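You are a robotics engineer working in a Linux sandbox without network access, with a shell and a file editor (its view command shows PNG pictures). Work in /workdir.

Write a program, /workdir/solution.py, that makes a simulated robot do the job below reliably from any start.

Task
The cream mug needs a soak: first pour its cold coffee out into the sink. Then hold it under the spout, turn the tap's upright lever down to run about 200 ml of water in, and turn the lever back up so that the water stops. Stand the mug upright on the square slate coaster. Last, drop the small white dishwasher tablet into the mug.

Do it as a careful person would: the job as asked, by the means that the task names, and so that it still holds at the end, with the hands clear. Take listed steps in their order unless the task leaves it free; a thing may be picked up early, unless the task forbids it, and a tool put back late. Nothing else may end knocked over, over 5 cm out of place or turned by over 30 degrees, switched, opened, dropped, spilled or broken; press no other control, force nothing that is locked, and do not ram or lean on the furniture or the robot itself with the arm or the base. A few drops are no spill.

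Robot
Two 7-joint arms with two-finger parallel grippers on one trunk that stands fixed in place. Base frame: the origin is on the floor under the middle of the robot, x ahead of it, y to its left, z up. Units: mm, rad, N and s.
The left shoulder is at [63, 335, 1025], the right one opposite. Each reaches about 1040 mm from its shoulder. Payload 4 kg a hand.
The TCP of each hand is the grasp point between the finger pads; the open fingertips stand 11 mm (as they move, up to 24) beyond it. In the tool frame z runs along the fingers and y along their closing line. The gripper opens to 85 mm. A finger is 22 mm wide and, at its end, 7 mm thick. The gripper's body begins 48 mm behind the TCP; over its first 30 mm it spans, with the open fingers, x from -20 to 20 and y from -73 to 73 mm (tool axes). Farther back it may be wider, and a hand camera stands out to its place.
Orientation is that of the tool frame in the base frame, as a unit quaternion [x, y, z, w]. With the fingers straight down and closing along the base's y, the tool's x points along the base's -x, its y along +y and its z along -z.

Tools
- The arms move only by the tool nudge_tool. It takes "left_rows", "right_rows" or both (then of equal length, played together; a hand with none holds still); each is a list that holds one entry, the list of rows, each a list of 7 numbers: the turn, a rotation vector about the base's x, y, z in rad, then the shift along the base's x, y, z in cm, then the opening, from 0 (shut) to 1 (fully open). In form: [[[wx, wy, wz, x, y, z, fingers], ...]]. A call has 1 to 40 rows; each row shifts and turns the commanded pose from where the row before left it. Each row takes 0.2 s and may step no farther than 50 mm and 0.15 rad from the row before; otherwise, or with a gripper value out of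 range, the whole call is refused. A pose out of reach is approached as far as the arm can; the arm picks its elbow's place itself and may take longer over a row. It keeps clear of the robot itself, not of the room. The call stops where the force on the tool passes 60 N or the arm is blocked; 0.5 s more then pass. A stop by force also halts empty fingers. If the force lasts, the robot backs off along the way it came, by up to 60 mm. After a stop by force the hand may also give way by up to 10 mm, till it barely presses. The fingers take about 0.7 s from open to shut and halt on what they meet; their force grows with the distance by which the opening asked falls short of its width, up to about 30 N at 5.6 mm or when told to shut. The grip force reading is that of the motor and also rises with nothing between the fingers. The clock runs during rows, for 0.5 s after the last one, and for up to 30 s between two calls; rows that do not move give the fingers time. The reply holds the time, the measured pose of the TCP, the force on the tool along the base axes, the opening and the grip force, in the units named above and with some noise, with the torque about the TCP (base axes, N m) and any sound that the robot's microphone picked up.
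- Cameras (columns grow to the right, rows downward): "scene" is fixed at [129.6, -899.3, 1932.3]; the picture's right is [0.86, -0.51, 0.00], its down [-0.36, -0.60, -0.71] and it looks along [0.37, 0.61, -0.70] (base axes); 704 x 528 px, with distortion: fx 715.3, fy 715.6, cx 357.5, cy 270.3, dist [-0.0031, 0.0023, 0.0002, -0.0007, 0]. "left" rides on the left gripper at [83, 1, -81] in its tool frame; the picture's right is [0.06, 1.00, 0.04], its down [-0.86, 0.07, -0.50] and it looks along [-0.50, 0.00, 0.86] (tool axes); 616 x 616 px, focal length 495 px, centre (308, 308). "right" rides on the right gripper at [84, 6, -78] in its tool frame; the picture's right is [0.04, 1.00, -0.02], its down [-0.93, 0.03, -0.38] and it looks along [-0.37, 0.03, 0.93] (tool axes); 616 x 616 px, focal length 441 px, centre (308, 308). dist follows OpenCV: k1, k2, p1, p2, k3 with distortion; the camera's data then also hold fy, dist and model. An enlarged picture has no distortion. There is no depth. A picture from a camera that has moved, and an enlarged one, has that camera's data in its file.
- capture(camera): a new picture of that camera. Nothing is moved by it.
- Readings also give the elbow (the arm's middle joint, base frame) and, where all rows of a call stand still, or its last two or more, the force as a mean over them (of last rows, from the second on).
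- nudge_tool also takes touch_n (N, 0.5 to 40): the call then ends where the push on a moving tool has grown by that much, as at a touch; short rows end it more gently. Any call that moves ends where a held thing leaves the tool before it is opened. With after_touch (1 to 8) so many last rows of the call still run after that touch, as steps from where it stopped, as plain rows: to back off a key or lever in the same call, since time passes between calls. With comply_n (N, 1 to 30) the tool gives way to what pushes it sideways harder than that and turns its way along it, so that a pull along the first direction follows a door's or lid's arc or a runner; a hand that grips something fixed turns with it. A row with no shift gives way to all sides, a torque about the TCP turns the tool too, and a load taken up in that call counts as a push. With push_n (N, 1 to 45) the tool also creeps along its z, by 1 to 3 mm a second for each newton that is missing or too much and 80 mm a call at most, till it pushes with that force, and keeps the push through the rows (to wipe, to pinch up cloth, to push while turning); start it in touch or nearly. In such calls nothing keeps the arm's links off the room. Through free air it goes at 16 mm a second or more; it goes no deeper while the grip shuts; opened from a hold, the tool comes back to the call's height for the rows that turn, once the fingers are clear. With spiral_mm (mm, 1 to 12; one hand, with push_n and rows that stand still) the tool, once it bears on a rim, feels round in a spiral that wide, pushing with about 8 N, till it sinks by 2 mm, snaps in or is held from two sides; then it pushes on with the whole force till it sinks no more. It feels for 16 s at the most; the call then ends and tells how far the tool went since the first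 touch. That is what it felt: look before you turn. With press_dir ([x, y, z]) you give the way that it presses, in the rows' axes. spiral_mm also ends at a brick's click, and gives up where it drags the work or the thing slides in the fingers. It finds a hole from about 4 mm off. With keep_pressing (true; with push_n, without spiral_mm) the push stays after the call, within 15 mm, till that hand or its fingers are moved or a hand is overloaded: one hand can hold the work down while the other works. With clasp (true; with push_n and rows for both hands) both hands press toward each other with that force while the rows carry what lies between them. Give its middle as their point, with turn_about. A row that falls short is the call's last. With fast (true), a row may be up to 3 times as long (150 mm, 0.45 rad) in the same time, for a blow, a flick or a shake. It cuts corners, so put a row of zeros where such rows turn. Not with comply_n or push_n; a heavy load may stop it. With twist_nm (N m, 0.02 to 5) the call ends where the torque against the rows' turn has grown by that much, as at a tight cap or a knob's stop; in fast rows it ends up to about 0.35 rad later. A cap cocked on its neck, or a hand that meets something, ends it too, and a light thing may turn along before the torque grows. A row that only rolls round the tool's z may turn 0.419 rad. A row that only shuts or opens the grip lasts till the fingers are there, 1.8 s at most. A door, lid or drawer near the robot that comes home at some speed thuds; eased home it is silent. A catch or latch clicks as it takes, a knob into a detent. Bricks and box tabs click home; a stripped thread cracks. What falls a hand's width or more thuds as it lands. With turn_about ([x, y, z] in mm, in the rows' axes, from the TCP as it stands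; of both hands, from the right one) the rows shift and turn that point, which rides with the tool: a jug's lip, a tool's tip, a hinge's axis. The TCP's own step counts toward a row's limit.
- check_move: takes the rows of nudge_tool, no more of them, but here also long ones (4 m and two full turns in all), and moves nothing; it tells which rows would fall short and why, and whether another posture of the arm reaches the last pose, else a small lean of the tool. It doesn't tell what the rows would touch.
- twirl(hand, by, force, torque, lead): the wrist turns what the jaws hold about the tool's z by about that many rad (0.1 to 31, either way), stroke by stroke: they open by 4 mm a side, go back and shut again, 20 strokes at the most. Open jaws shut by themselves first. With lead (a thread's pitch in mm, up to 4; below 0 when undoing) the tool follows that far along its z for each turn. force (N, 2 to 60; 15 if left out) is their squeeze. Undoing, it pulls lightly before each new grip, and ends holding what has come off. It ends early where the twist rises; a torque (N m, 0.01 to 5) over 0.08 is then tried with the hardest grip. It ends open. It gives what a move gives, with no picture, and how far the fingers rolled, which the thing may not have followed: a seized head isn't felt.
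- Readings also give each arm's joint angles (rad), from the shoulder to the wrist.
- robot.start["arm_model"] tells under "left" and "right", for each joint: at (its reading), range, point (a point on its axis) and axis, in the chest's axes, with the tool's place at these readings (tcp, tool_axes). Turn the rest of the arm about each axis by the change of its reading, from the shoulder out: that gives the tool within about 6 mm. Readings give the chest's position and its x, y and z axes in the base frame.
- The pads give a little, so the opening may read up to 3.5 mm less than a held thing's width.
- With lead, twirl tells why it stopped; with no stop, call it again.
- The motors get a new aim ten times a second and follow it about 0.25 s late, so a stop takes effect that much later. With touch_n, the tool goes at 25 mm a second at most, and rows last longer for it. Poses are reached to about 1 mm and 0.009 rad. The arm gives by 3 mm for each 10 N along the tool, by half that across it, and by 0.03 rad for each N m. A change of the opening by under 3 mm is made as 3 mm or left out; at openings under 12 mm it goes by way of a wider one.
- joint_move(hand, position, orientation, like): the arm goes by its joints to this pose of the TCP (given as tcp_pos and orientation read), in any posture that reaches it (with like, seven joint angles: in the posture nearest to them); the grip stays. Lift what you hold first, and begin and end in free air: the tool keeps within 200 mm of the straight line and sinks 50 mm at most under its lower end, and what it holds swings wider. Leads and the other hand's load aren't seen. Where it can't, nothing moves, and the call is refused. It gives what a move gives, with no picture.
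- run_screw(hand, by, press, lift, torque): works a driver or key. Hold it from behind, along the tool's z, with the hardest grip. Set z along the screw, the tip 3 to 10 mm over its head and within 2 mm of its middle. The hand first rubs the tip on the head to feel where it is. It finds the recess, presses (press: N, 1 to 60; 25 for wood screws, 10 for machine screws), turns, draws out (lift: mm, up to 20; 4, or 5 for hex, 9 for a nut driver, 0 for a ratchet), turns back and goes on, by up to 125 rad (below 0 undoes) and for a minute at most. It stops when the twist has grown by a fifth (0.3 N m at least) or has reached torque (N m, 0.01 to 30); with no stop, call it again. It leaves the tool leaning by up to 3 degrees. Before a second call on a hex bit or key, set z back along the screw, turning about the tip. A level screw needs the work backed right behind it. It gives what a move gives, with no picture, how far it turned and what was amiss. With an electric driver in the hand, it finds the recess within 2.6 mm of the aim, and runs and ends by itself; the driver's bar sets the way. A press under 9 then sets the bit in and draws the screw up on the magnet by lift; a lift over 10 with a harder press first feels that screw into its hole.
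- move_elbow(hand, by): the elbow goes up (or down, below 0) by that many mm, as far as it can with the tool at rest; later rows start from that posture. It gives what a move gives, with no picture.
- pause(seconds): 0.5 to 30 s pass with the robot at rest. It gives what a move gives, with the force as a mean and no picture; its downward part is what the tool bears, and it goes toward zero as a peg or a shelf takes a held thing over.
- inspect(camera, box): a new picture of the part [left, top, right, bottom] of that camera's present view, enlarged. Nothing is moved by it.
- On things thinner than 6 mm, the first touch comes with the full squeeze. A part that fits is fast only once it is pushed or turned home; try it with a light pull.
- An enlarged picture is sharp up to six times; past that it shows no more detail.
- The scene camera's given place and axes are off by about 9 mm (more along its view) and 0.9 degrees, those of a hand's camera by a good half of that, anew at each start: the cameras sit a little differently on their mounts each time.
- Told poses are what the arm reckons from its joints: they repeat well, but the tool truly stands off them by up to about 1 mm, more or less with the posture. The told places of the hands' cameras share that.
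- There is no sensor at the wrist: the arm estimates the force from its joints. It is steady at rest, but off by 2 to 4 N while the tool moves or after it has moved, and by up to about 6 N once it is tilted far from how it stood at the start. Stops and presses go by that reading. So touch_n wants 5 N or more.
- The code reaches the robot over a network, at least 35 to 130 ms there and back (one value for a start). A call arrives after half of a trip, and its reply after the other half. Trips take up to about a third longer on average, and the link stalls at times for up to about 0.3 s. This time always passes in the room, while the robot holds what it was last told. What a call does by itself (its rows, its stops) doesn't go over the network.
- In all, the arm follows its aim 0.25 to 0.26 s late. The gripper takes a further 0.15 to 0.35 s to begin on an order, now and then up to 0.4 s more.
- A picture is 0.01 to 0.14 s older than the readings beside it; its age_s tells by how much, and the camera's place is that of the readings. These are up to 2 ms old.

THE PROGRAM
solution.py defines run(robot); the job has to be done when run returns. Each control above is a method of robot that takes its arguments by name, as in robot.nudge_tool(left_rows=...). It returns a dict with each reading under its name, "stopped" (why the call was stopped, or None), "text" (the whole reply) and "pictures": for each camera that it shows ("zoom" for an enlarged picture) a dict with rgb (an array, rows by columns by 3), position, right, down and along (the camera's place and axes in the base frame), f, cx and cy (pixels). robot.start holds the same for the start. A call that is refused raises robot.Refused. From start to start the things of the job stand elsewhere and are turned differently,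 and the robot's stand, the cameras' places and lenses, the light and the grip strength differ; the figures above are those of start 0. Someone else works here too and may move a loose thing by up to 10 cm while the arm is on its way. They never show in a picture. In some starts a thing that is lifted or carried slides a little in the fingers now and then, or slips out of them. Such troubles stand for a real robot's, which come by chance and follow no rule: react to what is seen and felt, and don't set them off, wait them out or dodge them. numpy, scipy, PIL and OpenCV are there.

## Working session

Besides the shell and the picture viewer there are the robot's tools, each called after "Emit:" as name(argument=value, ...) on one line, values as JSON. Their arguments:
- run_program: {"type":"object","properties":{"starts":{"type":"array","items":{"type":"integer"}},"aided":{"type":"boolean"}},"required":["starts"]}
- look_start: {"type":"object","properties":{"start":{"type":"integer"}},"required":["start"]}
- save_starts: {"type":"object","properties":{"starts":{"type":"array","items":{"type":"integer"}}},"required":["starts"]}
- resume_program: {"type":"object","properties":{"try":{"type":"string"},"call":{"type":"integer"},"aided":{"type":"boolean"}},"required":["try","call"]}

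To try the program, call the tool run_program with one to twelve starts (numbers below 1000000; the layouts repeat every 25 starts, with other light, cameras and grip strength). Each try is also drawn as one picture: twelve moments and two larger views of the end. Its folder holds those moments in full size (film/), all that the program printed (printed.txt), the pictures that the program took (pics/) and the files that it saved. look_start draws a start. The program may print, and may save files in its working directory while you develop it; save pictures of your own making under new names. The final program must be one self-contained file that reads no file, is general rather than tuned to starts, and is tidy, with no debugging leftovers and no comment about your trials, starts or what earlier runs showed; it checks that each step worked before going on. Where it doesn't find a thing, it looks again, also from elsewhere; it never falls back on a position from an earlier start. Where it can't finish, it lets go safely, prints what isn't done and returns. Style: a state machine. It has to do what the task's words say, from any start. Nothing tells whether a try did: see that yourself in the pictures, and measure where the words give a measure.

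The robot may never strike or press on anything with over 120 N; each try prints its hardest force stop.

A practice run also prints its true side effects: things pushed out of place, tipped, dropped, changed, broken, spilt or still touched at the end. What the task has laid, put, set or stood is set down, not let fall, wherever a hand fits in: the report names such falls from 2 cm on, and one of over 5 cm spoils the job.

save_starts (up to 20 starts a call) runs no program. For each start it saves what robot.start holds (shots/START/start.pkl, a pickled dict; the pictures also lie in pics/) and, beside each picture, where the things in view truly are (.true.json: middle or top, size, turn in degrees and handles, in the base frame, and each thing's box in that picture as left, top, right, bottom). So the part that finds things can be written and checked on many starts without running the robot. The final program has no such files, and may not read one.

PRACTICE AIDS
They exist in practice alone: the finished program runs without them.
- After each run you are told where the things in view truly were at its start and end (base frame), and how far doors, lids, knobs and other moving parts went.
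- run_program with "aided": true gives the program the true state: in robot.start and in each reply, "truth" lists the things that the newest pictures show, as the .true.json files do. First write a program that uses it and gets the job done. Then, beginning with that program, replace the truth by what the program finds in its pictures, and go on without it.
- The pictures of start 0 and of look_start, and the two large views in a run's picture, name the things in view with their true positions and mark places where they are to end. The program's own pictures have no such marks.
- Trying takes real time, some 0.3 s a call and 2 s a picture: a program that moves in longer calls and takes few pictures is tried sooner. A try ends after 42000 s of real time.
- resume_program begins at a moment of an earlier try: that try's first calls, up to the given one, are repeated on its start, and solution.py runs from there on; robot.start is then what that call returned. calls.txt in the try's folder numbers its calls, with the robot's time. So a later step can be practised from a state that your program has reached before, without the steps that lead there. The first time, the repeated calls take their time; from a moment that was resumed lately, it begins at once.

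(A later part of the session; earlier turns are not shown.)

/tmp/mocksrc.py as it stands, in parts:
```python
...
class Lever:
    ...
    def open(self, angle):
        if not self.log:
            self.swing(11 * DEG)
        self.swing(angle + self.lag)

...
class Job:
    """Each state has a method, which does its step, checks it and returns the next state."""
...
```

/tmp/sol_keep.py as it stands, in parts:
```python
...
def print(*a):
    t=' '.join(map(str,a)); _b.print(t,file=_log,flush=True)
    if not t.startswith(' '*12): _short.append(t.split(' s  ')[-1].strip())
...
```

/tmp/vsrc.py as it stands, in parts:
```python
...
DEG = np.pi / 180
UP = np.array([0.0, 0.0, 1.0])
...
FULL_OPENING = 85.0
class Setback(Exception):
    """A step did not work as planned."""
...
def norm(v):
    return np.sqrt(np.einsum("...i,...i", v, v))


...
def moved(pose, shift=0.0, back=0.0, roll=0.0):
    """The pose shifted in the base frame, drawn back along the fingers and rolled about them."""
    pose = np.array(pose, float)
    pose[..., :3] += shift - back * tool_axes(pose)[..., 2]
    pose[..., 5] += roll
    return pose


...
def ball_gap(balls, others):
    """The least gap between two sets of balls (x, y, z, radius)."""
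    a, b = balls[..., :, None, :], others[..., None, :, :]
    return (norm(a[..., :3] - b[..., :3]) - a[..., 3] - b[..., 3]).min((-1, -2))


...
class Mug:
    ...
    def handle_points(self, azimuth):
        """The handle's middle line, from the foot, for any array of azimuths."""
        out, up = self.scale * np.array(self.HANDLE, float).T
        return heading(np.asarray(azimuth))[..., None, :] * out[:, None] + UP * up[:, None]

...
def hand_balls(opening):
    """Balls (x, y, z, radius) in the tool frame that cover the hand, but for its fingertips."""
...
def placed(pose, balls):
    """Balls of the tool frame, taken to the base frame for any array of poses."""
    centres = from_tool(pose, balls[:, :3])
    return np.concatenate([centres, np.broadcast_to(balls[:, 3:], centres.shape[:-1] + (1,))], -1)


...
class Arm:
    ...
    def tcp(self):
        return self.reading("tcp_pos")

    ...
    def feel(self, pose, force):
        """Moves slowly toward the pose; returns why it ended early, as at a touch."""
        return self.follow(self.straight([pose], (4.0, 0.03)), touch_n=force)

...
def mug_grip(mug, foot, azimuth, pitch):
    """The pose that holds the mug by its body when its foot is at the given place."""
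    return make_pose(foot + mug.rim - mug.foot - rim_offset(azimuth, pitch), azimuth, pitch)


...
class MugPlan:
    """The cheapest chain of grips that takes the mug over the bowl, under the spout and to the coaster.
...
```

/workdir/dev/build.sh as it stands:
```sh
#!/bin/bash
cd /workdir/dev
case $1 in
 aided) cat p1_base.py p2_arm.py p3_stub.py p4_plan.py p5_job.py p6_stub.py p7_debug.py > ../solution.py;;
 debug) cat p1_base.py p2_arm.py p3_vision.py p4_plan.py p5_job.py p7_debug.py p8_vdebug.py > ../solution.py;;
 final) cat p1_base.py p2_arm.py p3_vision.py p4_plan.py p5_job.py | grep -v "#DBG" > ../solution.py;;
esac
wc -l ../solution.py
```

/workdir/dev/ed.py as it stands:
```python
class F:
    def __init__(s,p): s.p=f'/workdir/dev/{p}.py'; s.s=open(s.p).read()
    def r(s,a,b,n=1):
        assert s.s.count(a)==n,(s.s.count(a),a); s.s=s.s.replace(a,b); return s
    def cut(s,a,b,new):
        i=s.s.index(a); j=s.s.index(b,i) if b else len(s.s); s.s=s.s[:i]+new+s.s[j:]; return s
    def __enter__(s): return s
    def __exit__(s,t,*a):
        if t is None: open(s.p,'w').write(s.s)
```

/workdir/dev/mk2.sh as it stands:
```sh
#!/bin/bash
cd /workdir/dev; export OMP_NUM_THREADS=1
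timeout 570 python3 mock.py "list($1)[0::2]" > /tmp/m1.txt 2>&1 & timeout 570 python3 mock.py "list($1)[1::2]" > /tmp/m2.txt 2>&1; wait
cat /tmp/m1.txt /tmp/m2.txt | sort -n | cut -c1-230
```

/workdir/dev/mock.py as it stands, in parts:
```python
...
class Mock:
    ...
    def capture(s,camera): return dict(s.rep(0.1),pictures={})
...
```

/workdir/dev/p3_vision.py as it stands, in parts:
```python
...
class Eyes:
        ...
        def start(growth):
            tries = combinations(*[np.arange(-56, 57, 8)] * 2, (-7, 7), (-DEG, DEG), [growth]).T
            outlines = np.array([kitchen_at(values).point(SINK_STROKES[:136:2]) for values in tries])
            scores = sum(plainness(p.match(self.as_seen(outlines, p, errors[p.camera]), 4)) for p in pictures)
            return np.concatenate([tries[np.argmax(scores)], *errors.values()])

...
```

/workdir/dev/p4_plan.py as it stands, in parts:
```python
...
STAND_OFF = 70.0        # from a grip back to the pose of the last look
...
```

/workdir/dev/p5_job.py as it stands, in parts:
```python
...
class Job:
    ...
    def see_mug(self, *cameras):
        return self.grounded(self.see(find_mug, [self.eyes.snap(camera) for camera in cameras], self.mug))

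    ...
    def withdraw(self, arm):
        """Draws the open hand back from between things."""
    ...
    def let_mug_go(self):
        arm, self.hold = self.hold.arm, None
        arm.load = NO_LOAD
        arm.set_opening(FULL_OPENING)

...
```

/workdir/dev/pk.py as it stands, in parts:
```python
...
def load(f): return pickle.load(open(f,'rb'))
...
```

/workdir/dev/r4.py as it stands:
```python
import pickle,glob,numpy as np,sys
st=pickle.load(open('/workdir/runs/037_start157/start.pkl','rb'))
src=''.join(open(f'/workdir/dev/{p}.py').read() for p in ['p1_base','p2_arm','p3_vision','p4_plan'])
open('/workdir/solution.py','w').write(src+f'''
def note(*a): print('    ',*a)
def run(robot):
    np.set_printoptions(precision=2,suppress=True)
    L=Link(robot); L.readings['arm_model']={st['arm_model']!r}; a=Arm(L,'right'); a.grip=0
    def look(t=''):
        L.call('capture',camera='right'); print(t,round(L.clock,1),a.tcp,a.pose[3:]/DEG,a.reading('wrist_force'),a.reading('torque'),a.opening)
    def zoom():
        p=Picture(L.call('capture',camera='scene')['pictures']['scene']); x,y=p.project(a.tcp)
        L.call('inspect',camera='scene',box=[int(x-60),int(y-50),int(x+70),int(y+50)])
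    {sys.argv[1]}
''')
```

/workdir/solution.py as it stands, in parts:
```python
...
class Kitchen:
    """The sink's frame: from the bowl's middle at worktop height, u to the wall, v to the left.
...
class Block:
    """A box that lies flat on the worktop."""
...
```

View /workdir/dev/m.png

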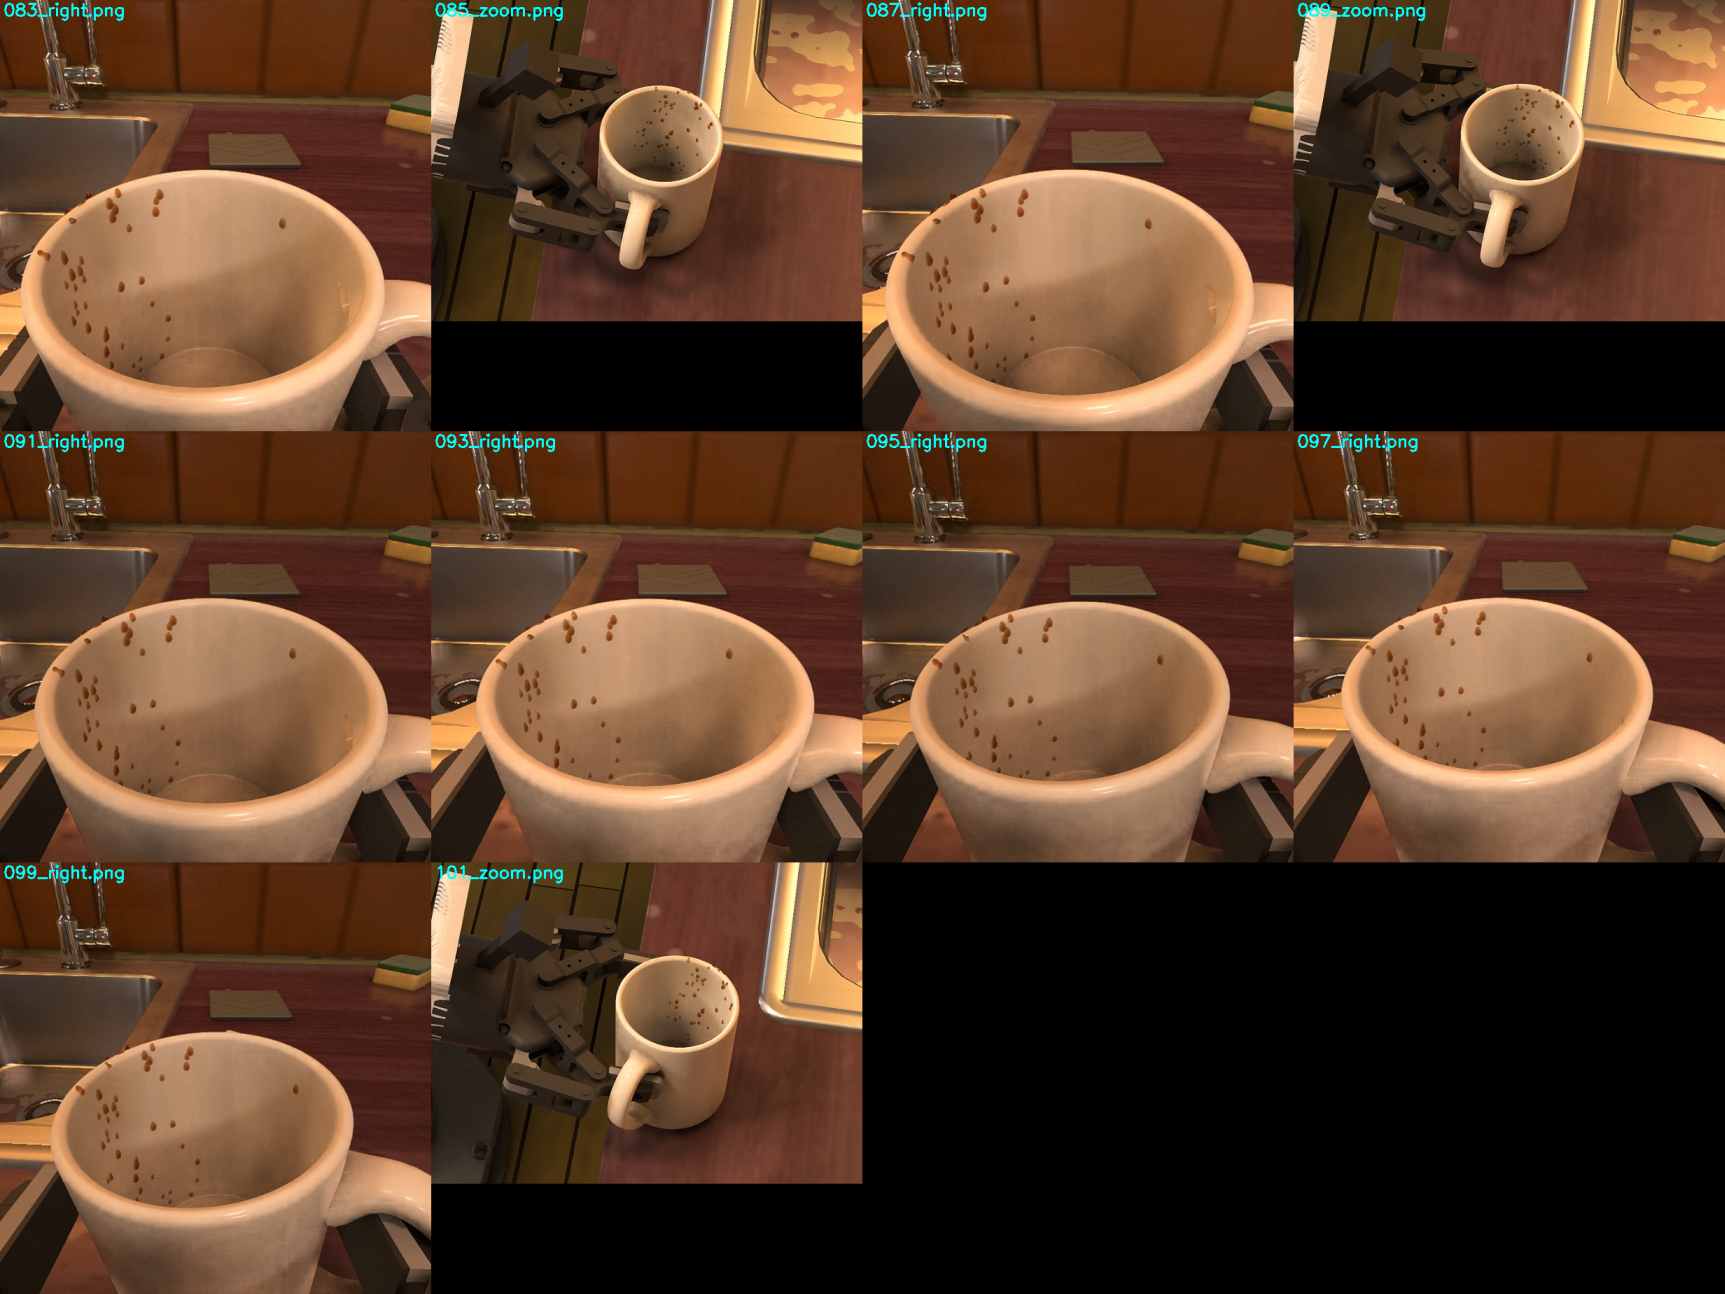

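```bash
cd /workdir/dev; cat > g1.py <<'EOF'
import sys
src=''.join(open(f'/workdir/dev/{p}.py').read() for p in ['p1_base','p2_arm','p3_vision','p4_plan'])
exec(src)
np.set_printoptions(precision=0,suppress=True,linewidth=200)
T=np.arange(19)*10*DEG
print('    ',T/DEG)
for sc in (0.95,1.03):
  mug=Mug(np.zeros(3),0,sc)
  tips = [(0, y, z, 10) for y in (-47, 47) for z in (-8, 4)]
  knuckles = [(x, side * y, z, 4.5) for x in (-13, 13) for side in (-1, 1) for y, z in ((43, -40), (35, -52))]
  open_hand = np.vstack([hand_balls(FULL_OPENING), tips, knuckles])
  for pitch in MugPlan.PITCHES:
    grip = mug_grip(mug, np.zeros(3), 0.0, pitch)
    hand_way = np.vstack([placed(moved(grip, back=back), open_hand) for back in (0, 20, 40)])
    handles = mug.handle_points(T)
    gap = ball_gap(np.concatenate([handles, np.full(handles.shape[:-1] + (1,), 7.0)], -1), hand_way)
    print(round(pitch/DEG),round(grip[2]),gap)
EOF
python3 g1.py
python3 r4.py "a.set_opening(85); look('open'); a.go(moved(a.pose,-9*UP),pace=Arm.SLOW); look('down'); zoom(); p=a.pose
    for b in (12,30,70): a.go(moved(p,back=b),pace=(18.0,0.1)); look(b)
    zoom()"
```

```text
     [  0.  10.  20.  30.  40.  50.  60.  70.  80.  90. 100. 110. 120. 130. 140. 150. 160. 170. 180.]
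10 48 [ 50.  45.  39.  33.  27.  22.  16.   9.   4.   2.  -1.  -7. -16. -10. -12.  -6. -12. -16. -23.]
20 53 [ 49.  43.  37.  31.  25.  19.  14.   9.   5.   3.  -2.  -7. -13. -12. -10.  -5.  -9. -15. -20.]
30 62 [ 47.  41.  35.  29.  22.  16.   9.   3.  -2.  -4. -11. -12. -15.  -9.  -5.  -1.   1.  -4.  -6.]
45 62 [ 47.  42.  36.  30.  23.  16.  10.   4.  -1.  -6. -14. -12.  -8.  -3.  -0.   7.  11.   8.   7.]
60 62 [ 48.  42.  37.  30.  24.  17.  11.   5.  -1.  -9. -16. -10.  -2.   5.   8.  14.  22.  20.  20.]
75 62 [ 49.  43.  37.  31.  25.  18.  11.   4.  -3. -12. -15.  -7.   1.   8.  15.  22.  29.  30.  30.]
90 62 [ 44.  42.  36.  30.  23.  16.   8.   1.  -6. -14. -12.  -4.   3.  11.  18.  25.  32.  38.  40.]
10 56 [ 52.  46.  40.  34.  28.  21.  16.  11.   7.   6.   3.  -6. -17. -10. -11.  -8. -15. -17. -25.]
20 61 [ 50.  45.  39.  32.  26.  19.  13.   7.   3.   1.  -3.  -9. -18. -10. -11.  -6. -11. -15. -19.]
30 70 [ 49.  43.  37.  30.  23.  16.   9.   2.  -4.  -6. -12. -12. -13.  -9.  -5.  -3.   2.  -4.  -6.]
45 70 [ 49.  44.  37.  31.  24.  17.  10.   3.  -3.  -8. -13. -12.  -6.  -2.  -0.   7.  12.  10.   8.]
60 70 [ 50.  44.  38.  32.  25.  18.  11.   4.  -2. -10. -14.  -9.  -2.   6.  10.  16.  23.  22.  22.]
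75 70 [ 51.  45.  39.  32.  26.  19.  12.   4.  -4. -12. -13.  -7.   1.   9.  16.  24.  30.  33.  33.]
90 70 [ 47.  44.  38.  31.  24.  17.   9.   1.  -7. -14. -12.  -4.   3.  11.  19.  26.  33.  40.  44.]
```

Emit:
resume_program(try="037_start157", call=62)

```text
start 157: the program ran to its end; ended at 169 s after 14 calls; force stops 0; side effects: none; picture: runs/039_start157/film.png
truly, at the start (base frame, mm): mug middle [956.0, -59.0, 978.0], turned -84.0 degrees; sink bowl middle [610.0, 468.0, 767.0], turned -43.0 degrees; slate coaster middle [876.0, 304.0, 933.0], turned -128.0 degrees; dishwasher tablet middle [774.0, 216.0, 938.0], turned -165.0 degrees
truly, at the end (base frame, mm): mug middle [653.0, 80.0, 978.0], turned -45.0 degrees; sink bowl middle [610.0, 468.0, 767.0], turned -43.0 degrees; slate coaster middle [876.0, 304.0, 933.0], turned -128.0 degrees; dishwasher tablet middle [774.0, 216.0, 938.0], turned -165.0 degrees; soap pump middle [328.0, 821.0, 1118.0], slid to -0.0 (shut 0.0, open 14.0); soap bottle middle [345.0, 828.0, 1013.0], turned -68.0 degrees; saucepan lid middle [-90.0, 1054.0, 1048.0], turned -43.0 degrees; saucepan middle [-27.0, 995.0, 980.0], turned -43.0 degrees
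truly, parts that move: soap pump slides from 0 (shut) to 14 (open) mm: -0 at the start, -0 to -0 on the way, -0 at the end
open 163.8 [637.2  90.8 987.2] [49.66 10.09  0.  ] [ 2.   2.1 -1.6] [ 0.   -0.28 -0.22] 85.2
down 165.0 [637.3  90.9 978.5] [49.66 10.09  0.  ] [ 2.9  2.  -1.2] [-0.09 -0.35 -0.11] 85.2
12 166.2 [629.1  81.9 979.9] [49.66 10.09  0.  ] [ 3.5  1.7 -1.8] [ 0.04 -0.23  0.05] 85.2
30 167.4 [617.7  67.7 983.9] [49.66 10.09  0.  ] [ 1.6  2.4 -1.8] [ 0.01 -0.3  -0.24] 85.2
70 169.0 [592.7  38.5 991.6] [49.66 10.09  0.  ] [ 3.   2.5 -2.3] [ 0.11 -0.23 -0.12] 85.2
```

```bash
cd /workdir/dev; sed -n 182,203p p2_arm.py; python3 - <<'EOF'
import glob,json
import numpy as np
S=[]
for f in glob.glob('/workdir/shots/*/pics/*scene*.true.json'):
    d=json.load(open(f))
    L=d if isinstance(d,list) else d.get('things',d)
    for t in (L if isinstance(L,list) else L.values()):
        if isinstance(t,dict) and t.get('name','')=='mug': S.append(t['size'][2]/95)
print(len(S),np.round(np.sort(S),3))
EOF
```

```text
    def strain(self, poses, obstacles, opening=FULL_OPENING, load=NO_LOAD, braced=False):
        """A cost for each pose: 0 if easy, more near the arm's limits or obstacles, inf beyond them."""
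        elbow, wrist = self.high_elbow(poses)
        offset = wrist - self.shoulder
        slack = self.UPPER + self.FORE - norm(offset)
        near = np.minimum(norm(offset) - 270, norm(offset[..., :2]) - 130)
        bend = np.arccos(np.clip((unit(wrist - elbow) * unit(poses[..., :3] - wrist)).sum(-1), -1, 1))
        lean = np.arccos(np.clip(unit(elbow - self.shoulder)[..., 2], -1, 1))
        twist = np.abs(wrap(poses[..., 3] - self.bearing(wrist)))
        able = ((slack > 1.5) & (near > 0) & (bend < 110 * DEG) & (np.hypot(lean, bend) > self.STEADY + 0.03)
                & (twist < 150 * DEG) & (np.abs(self.bearing(wrist)) < 125 * DEG) & (norm(wrist[..., :2]) > 220))
        overload = self.moment(poses, elbow, load.mass) - self.STRENGTH
        able &= overload < (260 if braced else 10)
        gap = np.full(slack.shape, -1.0)
        gap[able] = obstacles.gap(self.balls(poses[able], elbow[able], opening, load))
        cost = (0.5 * np.exp(-np.maximum(slack, 0) / 15) + 0.4 * np.exp(-np.maximum(near, 0) / 50)
                + np.exp(-np.maximum(gap, 0) / 12) + 0.4 * (bend / (110 * DEG)) ** 4 + 0.06 * twist ** 2
                + np.maximum(overload, 0) / 40)
        return np.where(gap > 3, cost, np.inf)

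    # Paths: a path is a list of legs, a leg an array with the pose after each row

28 [0.968 0.968 0.968 0.968 0.968 0.979 0.979 0.979 0.979 0.979 0.979 0.989
 1.    1.    1.    1.    1.    1.011 1.011 1.011 1.021 1.021 1.021 1.021
 1.021 1.021 1.032 1.032]
```

```bash
cd /workdir/dev; cp p4_plan.py /tmp/p4.bak; cp p5_job.py /tmp/p5.bak; python3 - <<'EOF'
from ed import F
with F('p1_base') as f:
    f.r("""(56, 28), (45, 22))   # out from the axis, up
""","""(56, 28), (45, 22))   # out from the axis, up
    LOOP = 50.0                 # the height at which a finger passes through the handle most freely
""")
with F('p4_plan') as f:
    f.r("(10, 20, 30), (42, 37, 28))","(10, 20, 30), (44, 37, 28))")
    f.r("""    TURNS = np.arange(36) * 10 * DEG
""","""    TURNS = np.arange(36) * 10 * DEG
    THREADED = np.abs(np.cos(TURNS)) < 0.2      # turned so in the hand, the handle has a finger through its loop
""")
    f.r("""            in_hand = np.where(gap > 5, 0.6 * np.exp(-np.maximum(gap, 0) / 8), np.inf)
""","""            gap = np.maximum(gap, 1)
            in_hand = np.where(gap > 5 - 2 * self.THREADED, 0.6 * np.exp(-gap / 8) + 20 * self.THREADED / gap, np.inf)
""")
with F('p5_job') as f:
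    f.r("""        self.let_mug_go()
        self.withdraw(arm)

""","""        self.let_mug_go()
        if MugPlan.THREADED[hold.turn]:
            self.unthread(arm)
        else:
            self.withdraw(arm)

    def unthread(self, arm):
        \"\"\"Draws the finger out through the middle of the handle's loop, and sees that the mug stays behind.\"\"\"
        middle = moved(arm.pose, (self.mug.foot[2] + Mug.LOOP * self.mug.scale - arm.tcp[2]) * UP)
        for height in (0, -3, 3):
            arm.feel(moved(middle, height * UP), 12)
            self.withdraw(arm)
            mug = self.see_mug(arm.name)
            if mug and norm((mug.foot - arm.tcp)[:2]) > STAND_OFF / 2:
                return
        raise Setback("the mug may hang on a finger")

""")
EOF
python3 g1.py | cut -c1-90 | grep "^10\|^20"; cat p7_debug.py p8_vdebug.py; cat ul.py
```

```text
10 46 [ 51.  45.  40.  34.  28.  22.  15.   9.   3.   1.  -2.  -7. -17. -10. -13.  -7. -13
20 53 [ 49.  43.  37.  31.  25.  19.  14.   9.   5.   3.  -2.  -7. -13. -12. -10.  -5.  -9
10 54 [ 52.  47.  41.  35.  29.  23.  17.  12.   9.   8.   5.  -7. -19. -11. -13.  -9. -16
20 61 [ 50.  45.  39.  32.  26.  19.  13.   7.   3.   1.  -3.  -9. -18. -10. -11.  -6. -11


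np.set_printoptions(precision=1,suppress=True,linewidth=200)
_sw=Lever.swing
def _swing(s,aim):
    _sw(s,aim); print(f'            swing t {s.arm.link.clock} aim {aim/DEG:.1f} angle {s.angle/DEG:.1f} F {(s.arm.reading("wrist_force")-s.idle_force)@s.kitchen.axes} w {s.arm.opening}')
Lever.swing=_swing
_rw=Job.run_water
def _run(s,*a,**k):
    r=_rw(s,*a,**k); print(f'            flow {s.flow:.0f} swept {r:.3f}'); return r
Job.run_water=_run
_tr=Job.travel
def _travel(s,o,aim,alone=True):
    o=list(o); t=time.time(); tag=_tr(s,[(a,g,th,(i,tg)) for i,(a,g,th,tg) in enumerate(o)],aim,alone); a=o[tag[0]][0]
    print(f'            {aim}: {a.name} #{tag[0]}/{len(o)} at {s.kitchen.local(a.tcp).round()} az {wrap(a.pose[3]-s.kitchen.yaw)/DEG:.0f} pitch {a.pose[4]/DEG:.0f} err {norm(a.tcp-o[tag[0]][1][:3]):.1f} q {a.reading("joint angles")}')
    return tag[1]
Job.travel=_travel
_call=Link.call
_seen=set()
def _c(s,control,**k):
    d=_call(s,control,**k)
    for l in d.get('text','').split('\n'):
        if not l.startswith(('left','right','chest','time','taken')) and l and (l not in _seen or 'so far' not in l): _seen.add(l); print('            !!',s.clock,control,l[:200])
    return d
Link.call=_c

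_es=Lever.ease
def _ease(s):
    _es(s); print(f'            swing t {s.arm.link.clock} ease aim 0 angle {s.angle/DEG:.1f} F {(s.arm.reading("wrist_force")-s.idle_force)@s.kitchen.axes} w {s.arm.opening}')
Lever.ease=_ease

import pickle, inspect as _inspect, builtins as _b
_log=open('log.txt','w')
def note(*a): _b.print('               .',*a,file=_log,flush=True)
_short=[]
def print(*a):
    t=' '.join(map(str,a)); _b.print(t,file=_log,flush=True)
    if not t.startswith(' '*12): _short.append(t.split(' s  ')[-1].strip())
_sn=Eyes.snap; _n=[0]
def _snap(s,name):
    p=_sn(s,name); tag=[f.function for f in _inspect.stack()[1:8] if f.function[0] not in '<_']
    tag='-'.join(tag[:tag.index('run')][::-1]) if 'run' in tag else 'x'; _n[0]+=1
    note('snap',_n[0],name,tag); J=_J[0]
    def plain(x): return x and dict(vars(x))
    pickle.dump({'name':name,'pic':s.link.readings['pictures'][name],'state':{k:v for k,v in s.link.readings.items() if k not in('pictures','arm_model','text')},
       'errors':s.errors,'job':{k:plain(getattr(J,k)) for k in ('kitchen','mug','coaster','tablet')},'clutter':J.clutter,'hold':J.hold and (J.hold.rim,J.hold.axis),
       'loads':{h:a.load.balls for h,a in s.arms.items()}},open(f's{_n[0]:02d}_{name}_{tag}.pkl','wb'))
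    return p
Eyes.snap=_snap
_J=[]
def run(robot):
    pickle.dump(dict(robot.start),open('start.pkl','wb')); _J.append(Job(robot)); J=_J[0]
    try: J.run()
    finally:
        _b.print(f'{J.link.clock:.0f}s', '; '.join(_short)[-1100:])
        if J.kitchen: note('kitchen',J.kitchen.origin,J.kitchen.yaw/DEG,J.kitchen.scale)
"""lab for unaided debug runs"""
from vl import *
_R={}
def U(r,n=None):
    f=r if n is None else glob.glob(f'{rd(r)}/s{int(n):02d}_*.pkl')[0]
    r=f.split('/')[-2].replace('_start','.').lstrip('0')
    if r not in _R: _R[r]=Replay(r)
    R=_R[r]; d=load(f); R.eyes.errors=d['errors']
    for h,a in R.arms.items(): a.load=Load(d['loads'][h],0)
    p=R.pic(f); j=d['job']; p.arms=R.arms; p.tag=r+':'+p.file.split('_')[0][1:]
    p.k=j['kitchen'] and Kitchen(**j['kitchen']); p.mug=j['mug'] and Mug(**j['mug']); p.coaster=j['coaster'] and Block(**j['coaster']); p.tablet=j['tablet'] and Block(**j['tablet'])
    if d['hold'] and d['name']!='scene': p.held=(p.mug.scale,p.t+p.R@d['hold'][0],p.R@d['hold'][1],p.R[:,1])
    return p
def ufiles(pat,runs='0[1-9][0-9]_*'):
    return [f for f in sorted(glob.glob(f'/workdir/runs/{runs}/s[0-9]*{pat}.pkl')) if int(f.split('/')[-2][:3])>=14]
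def show(ims,cols=3,scale=1.0): mont(ims,cols,'/workdir/dev/m.png',scale)
```

```bash
cd /workdir/dev; sed -i 's/(10, 20, 30), (44, 37, 28))/(10, 20, 30), (43, 37, 28))/' p4_plan.py; sed -n 268,294p p3_vision.py; sed -n 30,47p p2_arm.py
cat > r5.py <<'EOF'
import pickle,glob,numpy as np,sys
R,n=sys.argv[1:3]
st=pickle.load(open(f'/workdir/runs/{R}/start.pkl','rb')); d=pickle.load(open(glob.glob(f'/workdir/runs/{R}/s{n}_*')[0],'rb'))
src=''.join(open(f'/workdir/dev/{p}.py').read() for p in ['p1_base','p2_arm','p3_vision','p4_plan','p5_job'])
np.set_printoptions(precision=8)
open('/workdir/solution.py','w').write(src+f'''
def note(*a): print('    ',*a)
from numpy import array
def run(robot):
    np.set_printoptions(precision=2,suppress=True)
    robot.start['arm_model']={st['arm_model']!r}
    robot.start['pictures']={{c:robot.capture(camera=c)['pictures'][c] for c in ('left','right','scene')}}
    J=Job(robot); j={d['job']!r}
    J.kitchen=Kitchen(**j['kitchen']); J.mug=Mug(**j['mug']); J.coaster=Block(**j['coaster']); J.tablet=Block(**j['tablet']); J.clutter={d['clutter']!r}; J.surveyed=True
    J.eyes.errors={d['errors']!r}
    {sys.argv[3]}
''')
EOF
python3 r5.py 037_start157 25 "a=J.arms['right']; print(a.pose); J.unthread(a); print(J.see_mug('right'))"
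```

```text
class Eyes:
    """Takes the pictures. It masks the robot in them and corrects for how each camera sits off its told pose."""
    HAND_SPREAD = (4.5, 4.5, 4.5, 0.005, 0.005, 0.005)

    def __init__(self, link, arms):
        self.link, self.arms = link, arms
        self.errors = {camera: np.zeros(6) for camera in (*HANDS, "scene")}
        self.mounts = {}
        for hand, arm in arms.items():
            picture = Picture(link.call("capture", camera=hand)["pictures"][hand])
            self.mounts[hand] = Mount((picture.position - arm.tcp) @ arm.axes, arm.axes.T @ picture.axes)

    def snap(self, camera):
        picture = Picture(self.link.call("capture", camera=camera)["pictures"][camera], camera)
        picture.correct(self.errors[camera])
        disc, bodies = heading(np.arange(12) * np.pi / 6) @ picture.axes.T, []
        for hand, arm in self.arms.items():
            if hand == picture.camera:
                picture.pads = arm.tcp + pad_outline(arm.opening) @ arm.axes.T
            else:
                bodies += [ball[:3] + (ball[3] + 8) * disc for ball in arm.present_balls()]
            bodies += [arm.tcp + body @ arm.axes.T for body in finger_bodies(arm.opening)]
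            if len(arm.load.balls):
                bodies.append(np.vstack([ball[:3] + ball[3] * disc for ball in placed(arm.pose, arm.load.balls)]))
        return picture.without(bodies)

    @staticmethod
    """The connection to the robot; keeps the newest readings."""

    def __init__(self, robot):
        self.robot = robot
        self.readings = dict(robot.start)

    def call(self, control, **arguments):
        try:
            reply = getattr(self.robot, control)(**arguments)
        except self.robot.Refused as refusal:
            raise Setback(f"{control} was refused: {refusal}") from refusal
        self.readings.update(reply)
        return reply

    @property
    def clock(self):
        return self.readings["time_s"]
```

Emit:
resume_program(try="037_start157", call=65)

```text
start 157: the program ran to its end; ended at 170 s after 9 calls; force stops 0; side effects: none; picture: runs/040_start157/film.png
truly, at the start (base frame, mm): mug middle [956.0, -59.0, 978.0], turned -84.0 degrees; sink bowl middle [610.0, 468.0, 767.0], turned -43.0 degrees; slate coaster middle [876.0, 304.0, 933.0], turned -128.0 degrees; dishwasher tablet middle [774.0, 216.0, 938.0], turned -165.0 degrees
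truly, at the end (base frame, mm): mug middle [653.0, 80.0, 978.0], turned -45.0 degrees; sink bowl middle [610.0, 468.0, 767.0], turned -43.0 degrees; slate coaster middle [876.0, 304.0, 933.0], turned -128.0 degrees; dishwasher tablet middle [774.0, 216.0, 938.0], turned -165.0 degrees; soap pump middle [328.0, 821.0, 1118.0], slid to -0.0 (shut 0.0, open 14.0); soap bottle middle [345.0, 828.0, 1013.0], turned -68.0 degrees; saucepan lid middle [-90.0, 1054.0, 1048.0], turned -43.0 degrees; saucepan middle [-27.0, 995.0, 980.0], turned -43.0 degrees
truly, parts that move: soap pump slides from 0 (shut) to 14 (open) mm: -0 at the start, -0 to -0 on the way, -0 at the end
[ 592.     37.4  1000.5     0.88    0.18    0.  ]
     mug True [(28, 0.82, array([-246., -270.,    1.])), (-19, 0.19, array([-239., -298.,   -0.]))]
     mug True [(28, 0.82, array([-246., -270.,    1.])), (-19, 0.19, array([-231., -304.,    2.]))]
Mug(foot=array([639.43,  93.5 , 929.32]), handle=np.float64(5.497787143782138), scale=np.float64(1.027787925346914))
```

```bash
cd /workdir/dev; python3 r5.py 037_start157 25 "a=J.arms['right']; a.set_opening(85); print(a.pose); w=J.withdraw; n=[0]
    def bad(arm):
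        if not n[0]: arm.go(moved(arm.pose,(990.5-arm.tcp[2])*UP))
        n[0]+=1; w(arm); print('withdrawn',arm.pose)
    J.withdraw=bad; J.unthread(a); print(J.see_mug('right'))"
```

```text
(no output)
```

Emit:
resume_program(try="037_start157", call=62)

```text
start 157: the program ran to its end; ended at 176 s after 14 calls; force stops 0; side effects: none; picture: runs/041_start157/film.png
truly, at the start (base frame, mm): mug middle [956.0, -59.0, 978.0], turned -84.0 degrees; sink bowl middle [610.0, 468.0, 767.0], turned -43.0 degrees; slate coaster middle [876.0, 304.0, 933.0], turned -128.0 degrees; dishwasher tablet middle [774.0, 216.0, 938.0], turned -165.0 degrees
truly, at the end (base frame, mm): mug middle [643.0, 71.0, 978.0], turned -56.0 degrees; sink bowl middle [610.0, 468.0, 767.0], turned -43.0 degrees; slate coaster middle [876.0, 304.0, 933.0], turned -128.0 degrees; dishwasher tablet middle [774.0, 216.0, 938.0], turned -165.0 degrees; soap pump middle [328.0, 821.0, 1118.0], slid to -0.0 (shut 0.0, open 14.0); soap bottle middle [345.0, 828.0, 1013.0], turned -68.0 degrees; saucepan lid middle [-90.0, 1054.0, 1048.0], turned -43.0 degrees; saucepan middle [-27.0, 995.0, 980.0], turned -43.0 degrees
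truly, parts that move: soap pump slides from 0 (shut) to 14 (open) mm: -0 at the start, -0 to -0 on the way, -0 at the end
[637.2   90.8  987.2    0.87   0.18   0.  ]
withdrawn [ 592.7    37.6  1002.3     0.87    0.18    0.  ]
     mug True [(-5, 0.37, array([-278., -279.,    1.])), (-15, 0.24, array([-202., -276.,    1.]))]
     mug False [(0, 0.0, array([-318., -900.,    0.])), (0, 0.0, array([-312., -900.,    0.]))]
withdrawn [590.8   38.5  989.8    0.87   0.18   0.  ]
     mug True [(25, 0.8, array([-255., -270.,    0.])), (-18, 0.2, array([-231., -277.,   -2.]))]
     mug True [(25, 0.8, array([-254., -270.,    1.])), (-17, 0.21, array([-230., -277.,   -2.]))]
Mug(foot=array([633.24,  87.11, 929.32]), handle=np.float64(5.288347633542818), scale=np.float64(1.027787925346914))
```

```bash
cd /workdir/dev; ./mk2.sh "range(25)" 2>&1 | tail -30 | cut -c1-200; ./build.sh debug
```

```text
0 yaw 1 t 269 cpu 15 picks 3 jm 5 br 0 M 3046 gap 27 short 0 water 184 right az 40 pitch 0   The job is done. []
1 yaw -1 t 277 cpu 13 picks 3 jm 6 br 1 M 3187 gap 25 short 0 water 183 right az 40 pitch 0   The job is done. []
2 yaw -2 t 273 cpu 16 picks 3 jm 6 br 0 M 3130 gap 28 short 0 water 203 right az 43 pitch 0   The job is done. []
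3 yaw 6 t 241 cpu 11 picks 3 jm 5 br 0 M 3269 gap 27 short 0 water 201 right az 28 pitch 0   The job is done. []
4 yaw 2 t 331 cpu 21 picks 4 jm 6 br 0 M 3248 gap 27 short 0 water 184 right az 37 pitch 0   The job is done. []
5 yaw 40 t 292 cpu 13 picks 3 jm 4 br 1 M 3194 gap 19 short 0 water 206 left az 40 pitch 0  STAND The job is done. []
6 yaw 43 t 255 cpu 8 picks 3 jm 2 br 0 M 2879 gap 26 short 0 water 206 left az 40 pitch 0  STAND The job is done. []
7 yaw 47 t 336 cpu 12 picks 4 jm 5 br 1 M 2952 gap 15 short 0 water 206 left az 31 pitch 0  STAND The job is done. []
8 yaw 7 t 293 cpu 17 picks 4 jm 6 br 0 M 3269 gap 27 short 0 water 184 right az 31 pitch 0   The job is done. []
9 yaw 43 t 258 cpu 8 picks 3 jm 3 br 0 M 2865 gap 24 short 0 water 206 left az 40 pitch 0  STAND The job is done. []
10 yaw -2 t 309 cpu 22 picks 4 jm 4 br 0 M 3027 gap 21 short 0 water 203 right az 43 pitch 0   The job is done. []
11 yaw 49 t 331 cpu 15 picks 3 jm 6 br 1 M 2752 gap 26 short 0 water 206 left az 43 pitch 0  STAND The job is done. []
12 yaw -38 t 256 cpu 12 picks 3 jm 4 br 1 M 2329 gap 20 short 0 water 204 right az 43 pitch 0  STAND The job is done. []
13 yaw -5 t 313 cpu 17 picks 4 jm 4 br 1 M 3046 gap 5 short 0 water 203 right az 43 pitch 0   The job is done. []
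14 yaw 1 t 270 cpu 14 picks 3 jm 7 br 0 M 3107 gap 27 short 0 water 202 right az 40 pitch 0   The job is done. []
15 yaw 6 t 262 cpu 13 picks 3 jm 4 br 0 M 3274 gap 27 short 0 water 202 right az 31 pitch 0   The job is done. []
16 yaw 41 t 288 cpu 10 picks 3 jm 4 br 0 M 2982 gap 24 short 0 water 205 left az 34 pitch 0  STAND The job is done. []
17 yaw 1 t 274 cpu 13 picks 3 jm 4 br 0 M 3247 gap 22 short 0 water 184 right az 37 pitch 0   The job is done. []
18 yaw 5 t 251 cpu 14 picks 3 jm 3 br 1 M 3203 gap 18 short 0 water 202 right az 34 pitch 0   The job is done. []
19 yaw 3 t 319 cpu 19 picks 4 jm 5 br 0 M 3098 gap 24 short 0 water 183 right az 43 pitch 0   The job is done. []
20 yaw -7 t 291 cpu 15 picks 3 jm 7 br 0 M 3038 gap 20 short 0 water 183 right az 46 pitch 0   The job is done. []
21 yaw 5 t 313 cpu 22 picks 4 jm 5 br 0 M 3118 gap 5 short 0 water 184 right az 40 pitch 0   The job is done. []
22 yaw 1 t 315 cpu 20 picks 4 jm 5 br 0 M 3016 gap 26 short 0 water 184 right az 43 pitch 0   The job is done. []
23 yaw 52 t 293 cpu 10 picks 3 jm 5 br 0 M 2607 gap 23 short 0 water 204 left az 43 pitch 5  STAND The job is done. []
24 yaw 43 t 301 cpu 21 picks 3 jm 4 br 1 M 3125 gap 24 short 2 water 206 left az 34 pitch 0  STAND The job is done. []
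2636 ../solution.py
```

Emit:
run_program(starts=[157,182,161,162,163,164,165])

```text
start 157: the program ran to its end; ended at 470 s after 221 calls; force stops 0; side effects: none; picture: runs/042_start157/film.png
truly, at the start (base frame, mm): mug middle [956.0, -59.0, 978.0], turned -84.0 degrees; sink bowl middle [610.0, 468.0, 767.0], turned -43.0 degrees; slate coaster middle [876.0, 304.0, 933.0], turned -128.0 degrees; dishwasher tablet middle [774.0, 216.0, 938.0], turned -165.0 degrees
truly, at the end (base frame, mm): mug middle [891.0, 296.0, 984.0], turned -26.0 degrees; sink bowl middle [610.0, 468.0, 767.0], turned -43.0 degrees; slate coaster middle [876.0, 304.0, 933.0], turned -128.0 degrees; soap pump middle [328.0, 821.0, 1118.0], slid to -0.0 (shut 0.0, open 14.0); soap bottle middle [345.0, 828.0, 1013.0], turned -68.0 degrees; saucepan lid middle [-90.0, 1054.0, 1048.0], turned -43.0 degrees; saucepan middle [-27.0, 995.0, 980.0], turned -43.0 degrees
truly, parts that move: soap pump slides from 0 (shut) to 14 (open) mm: -0 at the start, -0 to -0 on the way, -0 at the end; tap spout turns from 0 (shut) to 60 (open) degrees: 0 at the start, 0 to 0 on the way, -0 at the end; kettle switch turns from 0 (shut) to 14 (open) degrees: -0 at the start, -0 to -0 on the way, -0 at the end; tap lever turns from 0 (shut) to 40 (open) degrees: 0 at the start, 0 to 13.4 on the way, 0 at the end
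470s SURVEY; PICK_MUG; CARRY_MUG; POUR; CARRY_MUG; SET_DOWN; PICK_MUG; CARRY_MUG; SET_DOWN; FILL_STANDING; the hands can't reach spout and lever at once, so the mug stands under the spout; the mug holds 140 ml; FILL_STANDING; the hands can't reach spout and lever at once, so the mug stands under the spout; the mug holds 195 ml; PICK_MUG; the mug slid in the fingers; PICK_MUG; CARRY_MUG; SET_DOWN; CHECK_MUG; PICK_TABLET; DROP_TABLET; CHECK_MUG; The job is done.

start 182: the program ran to its end; ended at 423 s after 194 calls; force stops 0; side effects: none; picture: runs/042_start182/film.png
truly, at the start (base frame, mm): mug middle [956.0, -59.0, 978.0], turned -84.0 degrees; sink bowl middle [610.0, 468.0, 767.0], turned -43.0 degrees; slate coaster middle [876.0, 304.0, 933.0], turned -128.0 degrees; dishwasher tablet middle [774.0, 216.0, 938.0], turned -165.0 degrees
truly, at the end (base frame, mm): mug middle [893.0, 300.0, 984.0], turned -23.0 degrees; sink bowl middle [610.0, 468.0, 767.0], turned -43.0 degrees; slate coaster middle [876.0, 304.0, 933.0], turned -128.0 degrees; soap pump middle [328.0, 821.0, 1118.0], slid to -0.0 (shut 0.0, open 14.0); soap bottle middle [345.0, 828.0, 1013.0], turned -68.0 degrees; saucepan lid middle [-90.0, 1054.0, 1048.0], turned -43.0 degrees; saucepan middle [-27.0, 995.0, 980.0], turned -43.0 degrees
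truly, parts that move: soap pump slides from 0 (shut) to 14 (open) mm: -0 at the start, -0 to -0 on the way, -0 at the end; tap spout turns from 0 (shut) to 60 (open) degrees: 0 at the start, 0 to 0 on the way, -0 at the end; dishwasher program dial turns from 0 (shut) to 240 (open) degrees: 0 at the start, 0 to 0 on the way, 0 at the end; kettle switch turns from 0 (shut) to 14 (open) degrees: -0 at the start, -0 to -0 on the way, -0 at the end; tap lever turns from 0 (shut) to 40 (open) degrees: 0 at the start, 0 to 15.5 on the way, 0 at the end
423s SURVEY; PICK_MUG; CARRY_MUG; POUR; CARRY_MUG; SET_DOWN; PICK_MUG; CARRY_MUG; SET_DOWN; FILL_STANDING; the hands can't reach spout and lever at once, so the mug stands under the spout; the mug holds 146 ml; FILL_STANDING; the hands can't reach spout and lever at once, so the mug stands under the spout; the mug holds 202 ml; PICK_MUG; CARRY_MUG; SET_DOWN; CHECK_MUG; PICK_TABLET; DROP_TABLET; CHECK_MUG; The job is done.

start 161: the program ran to its end; ended at 461 s after 215 calls; force stops 0; side effects: none; picture: runs/042_start161/film.png
truly, at the start (base frame, mm): mug middle [702.0, 341.0, 977.0], turned 95.0 degrees; sink bowl middle [484.0, 584.0, 765.0], turned -41.0 degrees; slate coaster middle [838.0, 506.0, 931.0], turned -99.0 degrees; dishwasher tablet middle [617.0, 172.0, 936.0], turned 76.0 degrees; tap spout middle [589.0, 704.0, 1208.0], turned to 0.0 degrees (shut 0.0, open 60.0)
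truly, at the end (base frame, mm): mug middle [851.0, 518.0, 983.0], turned 43.0 degrees; sink bowl middle [484.0, 584.0, 765.0], turned -41.0 degrees; slate coaster middle [838.0, 506.0, 931.0], turned -99.0 degrees; soap pump middle [199.0, 996.0, 1117.0], slid to -0.0 (shut 0.0, open 14.0); soap bottle middle [197.0, 1014.0, 1011.0], turned 7.0 degrees
truly, parts that move: tap spout turns from 0 (shut) to 60 (open) degrees: 0 at the start, 0 to 0 on the way, 0 at the end; soap pump slides from 0 (shut) to 14 (open) mm: -0 at the start, -0 to -0 on the way, -0 at the end; tap lever turns from 0 (shut) to 40 (open) degrees: 0 at the start, 0 to 14.7 on the way, 0 at the end
461s SURVEY; PICK_MUG; CARRY_MUG; POUR; CARRY_MUG; SET_DOWN; FILL_STANDING; the hands can't reach spout and lever at once, so the mug stands under the spout; the mug holds 140 ml; FILL_STANDING; the hands can't reach spout and lever at once, so the mug stands under the spout; the mug holds 199 ml; PICK_MUG; CARRY_MUG; SET_DOWN; CHECK_MUG; PICK_TABLET; the fingers shut to 0 mm, which is not the tablet's width; RECOVER; CHECK_MUG; PICK_TABLET; the tablet is not where it was seen before; PICK_TABLET; DROP_TABLET; the left arm stopped: stopped in row 11 (left hand): the held thing left the tool; the commanded pose is now the measured one; RECOVER; CHECK_MUG; PICK_TABLET; DROP_TABLET; CHECK_MUG; The job is done.

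start 162: the program ran to its end; ended at 314 s after 160 calls; force stops 0; side effects: none; picture: runs/042_start162/film.png
truly, at the start (base frame, mm): mug middle [518.0, -649.0, 978.0], turned -76.0 degrees; sink bowl middle [662.0, -419.0, 768.0], turned -128.0 degrees; slate coaster middle [410.0, -850.0, 933.0], turned -52.0 degrees; dishwasher tablet middle [339.0, -483.0, 938.0], turned -108.0 degrees
truly, at the end (base frame, mm): mug middle [416.0, -867.0, 984.0], turned -69.0 degrees; sink bowl middle [662.0, -419.0, 768.0], turned -128.0 degrees; slate coaster middle [410.0, -851.0, 933.0], turned -52.0 degrees; dishwasher tablet middle [416.0, -845.0, 951.0], turned -135.0 degrees; dishwasher tablet tray middle [-30.0, -903.0, 940.0], turned -112.0 degrees
truly, parts that move: tap spout turns from 0 (shut) to 60 (open) degrees: 0 at the start, 0 to 0 on the way, 0 at the end; tap lever turns from 0 (shut) to 40 (open) degrees: 0 at the start, 0 to 14.3 on the way, 0 at the end; kettle lid turns from 0 (shut) to 82 (open) degrees: -0 at the start, -0 to -0 on the way, -0 at the end; kettle switch turns from 0 (shut) to 14 (open) degrees: -0 at the start, -0 to -0 on the way, -0 at the end
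314s SURVEY; PICK_MUG; CARRY_MUG; POUR; CARRY_MUG; SET_DOWN; FILL_STANDING; the hands can't reach spout and lever at once, so the mug stands under the spout; the mug holds 137 ml; FILL_STANDING; the hands can't reach spout and lever at once, so the mug stands under the spout; the mug holds 196 ml; PICK_MUG; CARRY_MUG; SET_DOWN; CHECK_MUG; PICK_TABLET; DROP_TABLET; CHECK_MUG; The job is done.

start 163: the program ran to its end; ended at 454 s after 195 calls; force stops 0; side effects: none; picture: runs/042_start163/film.png
truly, at the start (base frame, mm): mug middle [535.0, -385.0, 966.0], turned 89.0 degrees; sink bowl middle [760.0, -81.0, 760.0], turned -95.0 degrees; slate coaster middle [945.0, -422.0, 921.0], turned 179.0 degrees; dishwasher tablet middle [811.0, -554.0, 926.0], turned 138.0 degrees
truly, at the end (base frame, mm): mug middle [963.0, -419.0, 972.0], turned 11.0 degrees; sink bowl middle [760.0, -81.0, 760.0], turned -95.0 degrees; slate coaster middle [945.0, -422.0, 921.0], turned 179.0 degrees; dishwasher tablet tray middle [462.0, -853.0, 928.0], turned -79.0 degrees
truly, parts that move: tap spout turns from 0 (shut) to 60 (open) degrees: 0 at the start, 0 to 0 on the way, -0 at the end; kettle lid turns from 0 (shut) to 82 (open) degrees: -0 at the start, -0 to -0 on the way, -0 at the end; tap lever turns from 0 (shut) to 40 (open) degrees: 0 at the start, 0 to 15.2 on the way, 0 at the end; soap pump slides from 0 (shut) to 14 (open) mm: -0 at the start, -0 to -0 on the way, -0 at the end; kettle switch turns from 0 (shut) to 14 (open) degrees: -0 at the start, -0 to -0 on the way, -0 at the end; toaster cancel button slides from 0 (shut) to 2 (open) mm: -0 at the start, -0 to -0 on the way, -0 at the end
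454s SURVEY; PICK_MUG; the mug slid in the fingers; PICK_MUG; CARRY_MUG; POUR; CARRY_MUG; SET_DOWN; PICK_MUG; CARRY_MUG; FILL; the mug holds 0 ml; the mug holds 202 ml; CARRY_MUG; SET_DOWN; PICK_MUG; CARRY_MUG; SET_DOWN; CHECK_MUG; PICK_TABLET; DROP_TABLET; CHECK_MUG; The job is done.

start 164: the program ran to its end; ended at 492 s after 241 calls; force stops 0; side effects: none; picture: runs/042_start164/film.png
truly, at the start (base frame, mm): mug middle [551.0, -276.0, 958.0], turned -106.0 degrees; sink bowl middle [764.0, 21.0, 753.0], turned -89.0 degrees; slate coaster middle [729.0, -392.0, 914.0], turned 150.0 degrees; dishwasher tablet middle [577.0, -459.0, 919.0], turned -176.0 degrees
truly, at the end (base frame, mm): mug middle [739.0, -407.0, 964.0], turned -56.0 degrees; sink bowl middle [764.0, 21.0, 753.0], turned -89.0 degrees; slate coaster middle [729.0, -392.0, 914.0], turned 150.0 degrees; dishwasher tablet tray middle [532.0, -790.0, 921.0], turned -76.0 degrees
truly, parts that move: tap spout turns from 0 (shut) to 60 (open) degrees: 0 at the start, 0 to 0 on the way, -0 at the end; kettle lid turns from 0 (shut) to 82 (open) degrees: -0 at the start, -0 to -0 on the way, -0 at the end; kettle switch turns from 0 (shut) to 14 (open) degrees: -0 at the start, -0 to -0 on the way, -0 at the end; tap lever turns from 0 (shut) to 40 (open) degrees: 0 at the start, 0 to 14.1 on the way, 0 at the end; soap pump slides from 0 (shut) to 14 (open) mm: -0 at the start, -0 to -0 on the way, -0 at the end
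492s SURVEY; PICK_MUG; CARRY_MUG; POUR; CARRY_MUG; FILL; the mug holds 0 ml; the mug holds 174 ml; the mug holds 226 ml; the lever is not quite upright; RECOVER; CARRY_MUG; FILL; the mug holds 101 ml; CARRY_MUG; POUR; CARRY_MUG; FILL; the mug holds 0 ml; the mug holds 210 ml; CARRY_MUG; SET_DOWN; PICK_MUG; CARRY_MUG; SET_DOWN; CHECK_MUG; PICK_TABLET; DROP_TABLET; CHECK_MUG; The job is done.

start 165: the program ran to its end; ended at 361 s after 149 calls; force stops 1, the hardest at 71 N; side effects: none; picture: runs/042_start165/film.png
truly, at the start (base frame, mm): mug middle [563.0, -206.0, 964.0], turned -35.0 degrees; sink bowl middle [768.0, 95.0, 759.0], turned -84.0 degrees; slate coaster middle [830.0, -343.0, 920.0], turned 87.0 degrees; dishwasher tablet middle [644.0, -437.0, 925.0], turned 107.0 degrees
truly, at the end (base frame, mm): mug middle [847.0, -351.0, 970.0], turned -25.0 degrees; sink bowl middle [768.0, 95.0, 759.0], turned -84.0 degrees; slate coaster middle [830.0, -343.0, 920.0], turned 87.0 degrees; dishwasher tablet tray middle [600.0, -715.0, 927.0], turned -97.0 degrees
truly, parts that move: tap spout turns from 0 (shut) to 60 (open) degrees: 0 at the start, 0 to 0 on the way, -0 at the end; soap pump slides from 0 (shut) to 14 (open) mm: -0 at the start, -0 to -0 on the way, -0 at the end; kettle lid turns from 0 (shut) to 82 (open) degrees: -0 at the start, -0 to -0 on the way, -0 at the end; tap lever turns from 0 (shut) to 40 (open) degrees: 0 at the start, 0 to 15.3 on the way, -0 at the end
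361s SURVEY; PICK_MUG; CARRY_MUG; POUR; CARRY_MUG; FILL; the mug holds 0 ml; the mug holds 207 ml; CARRY_MUG; SET_DOWN; PICK_MUG; CARRY_MUG; SET_DOWN; CHECK_MUG; PICK_TABLET; DROP_TABLET; CHECK_MUG; The job is done.
```

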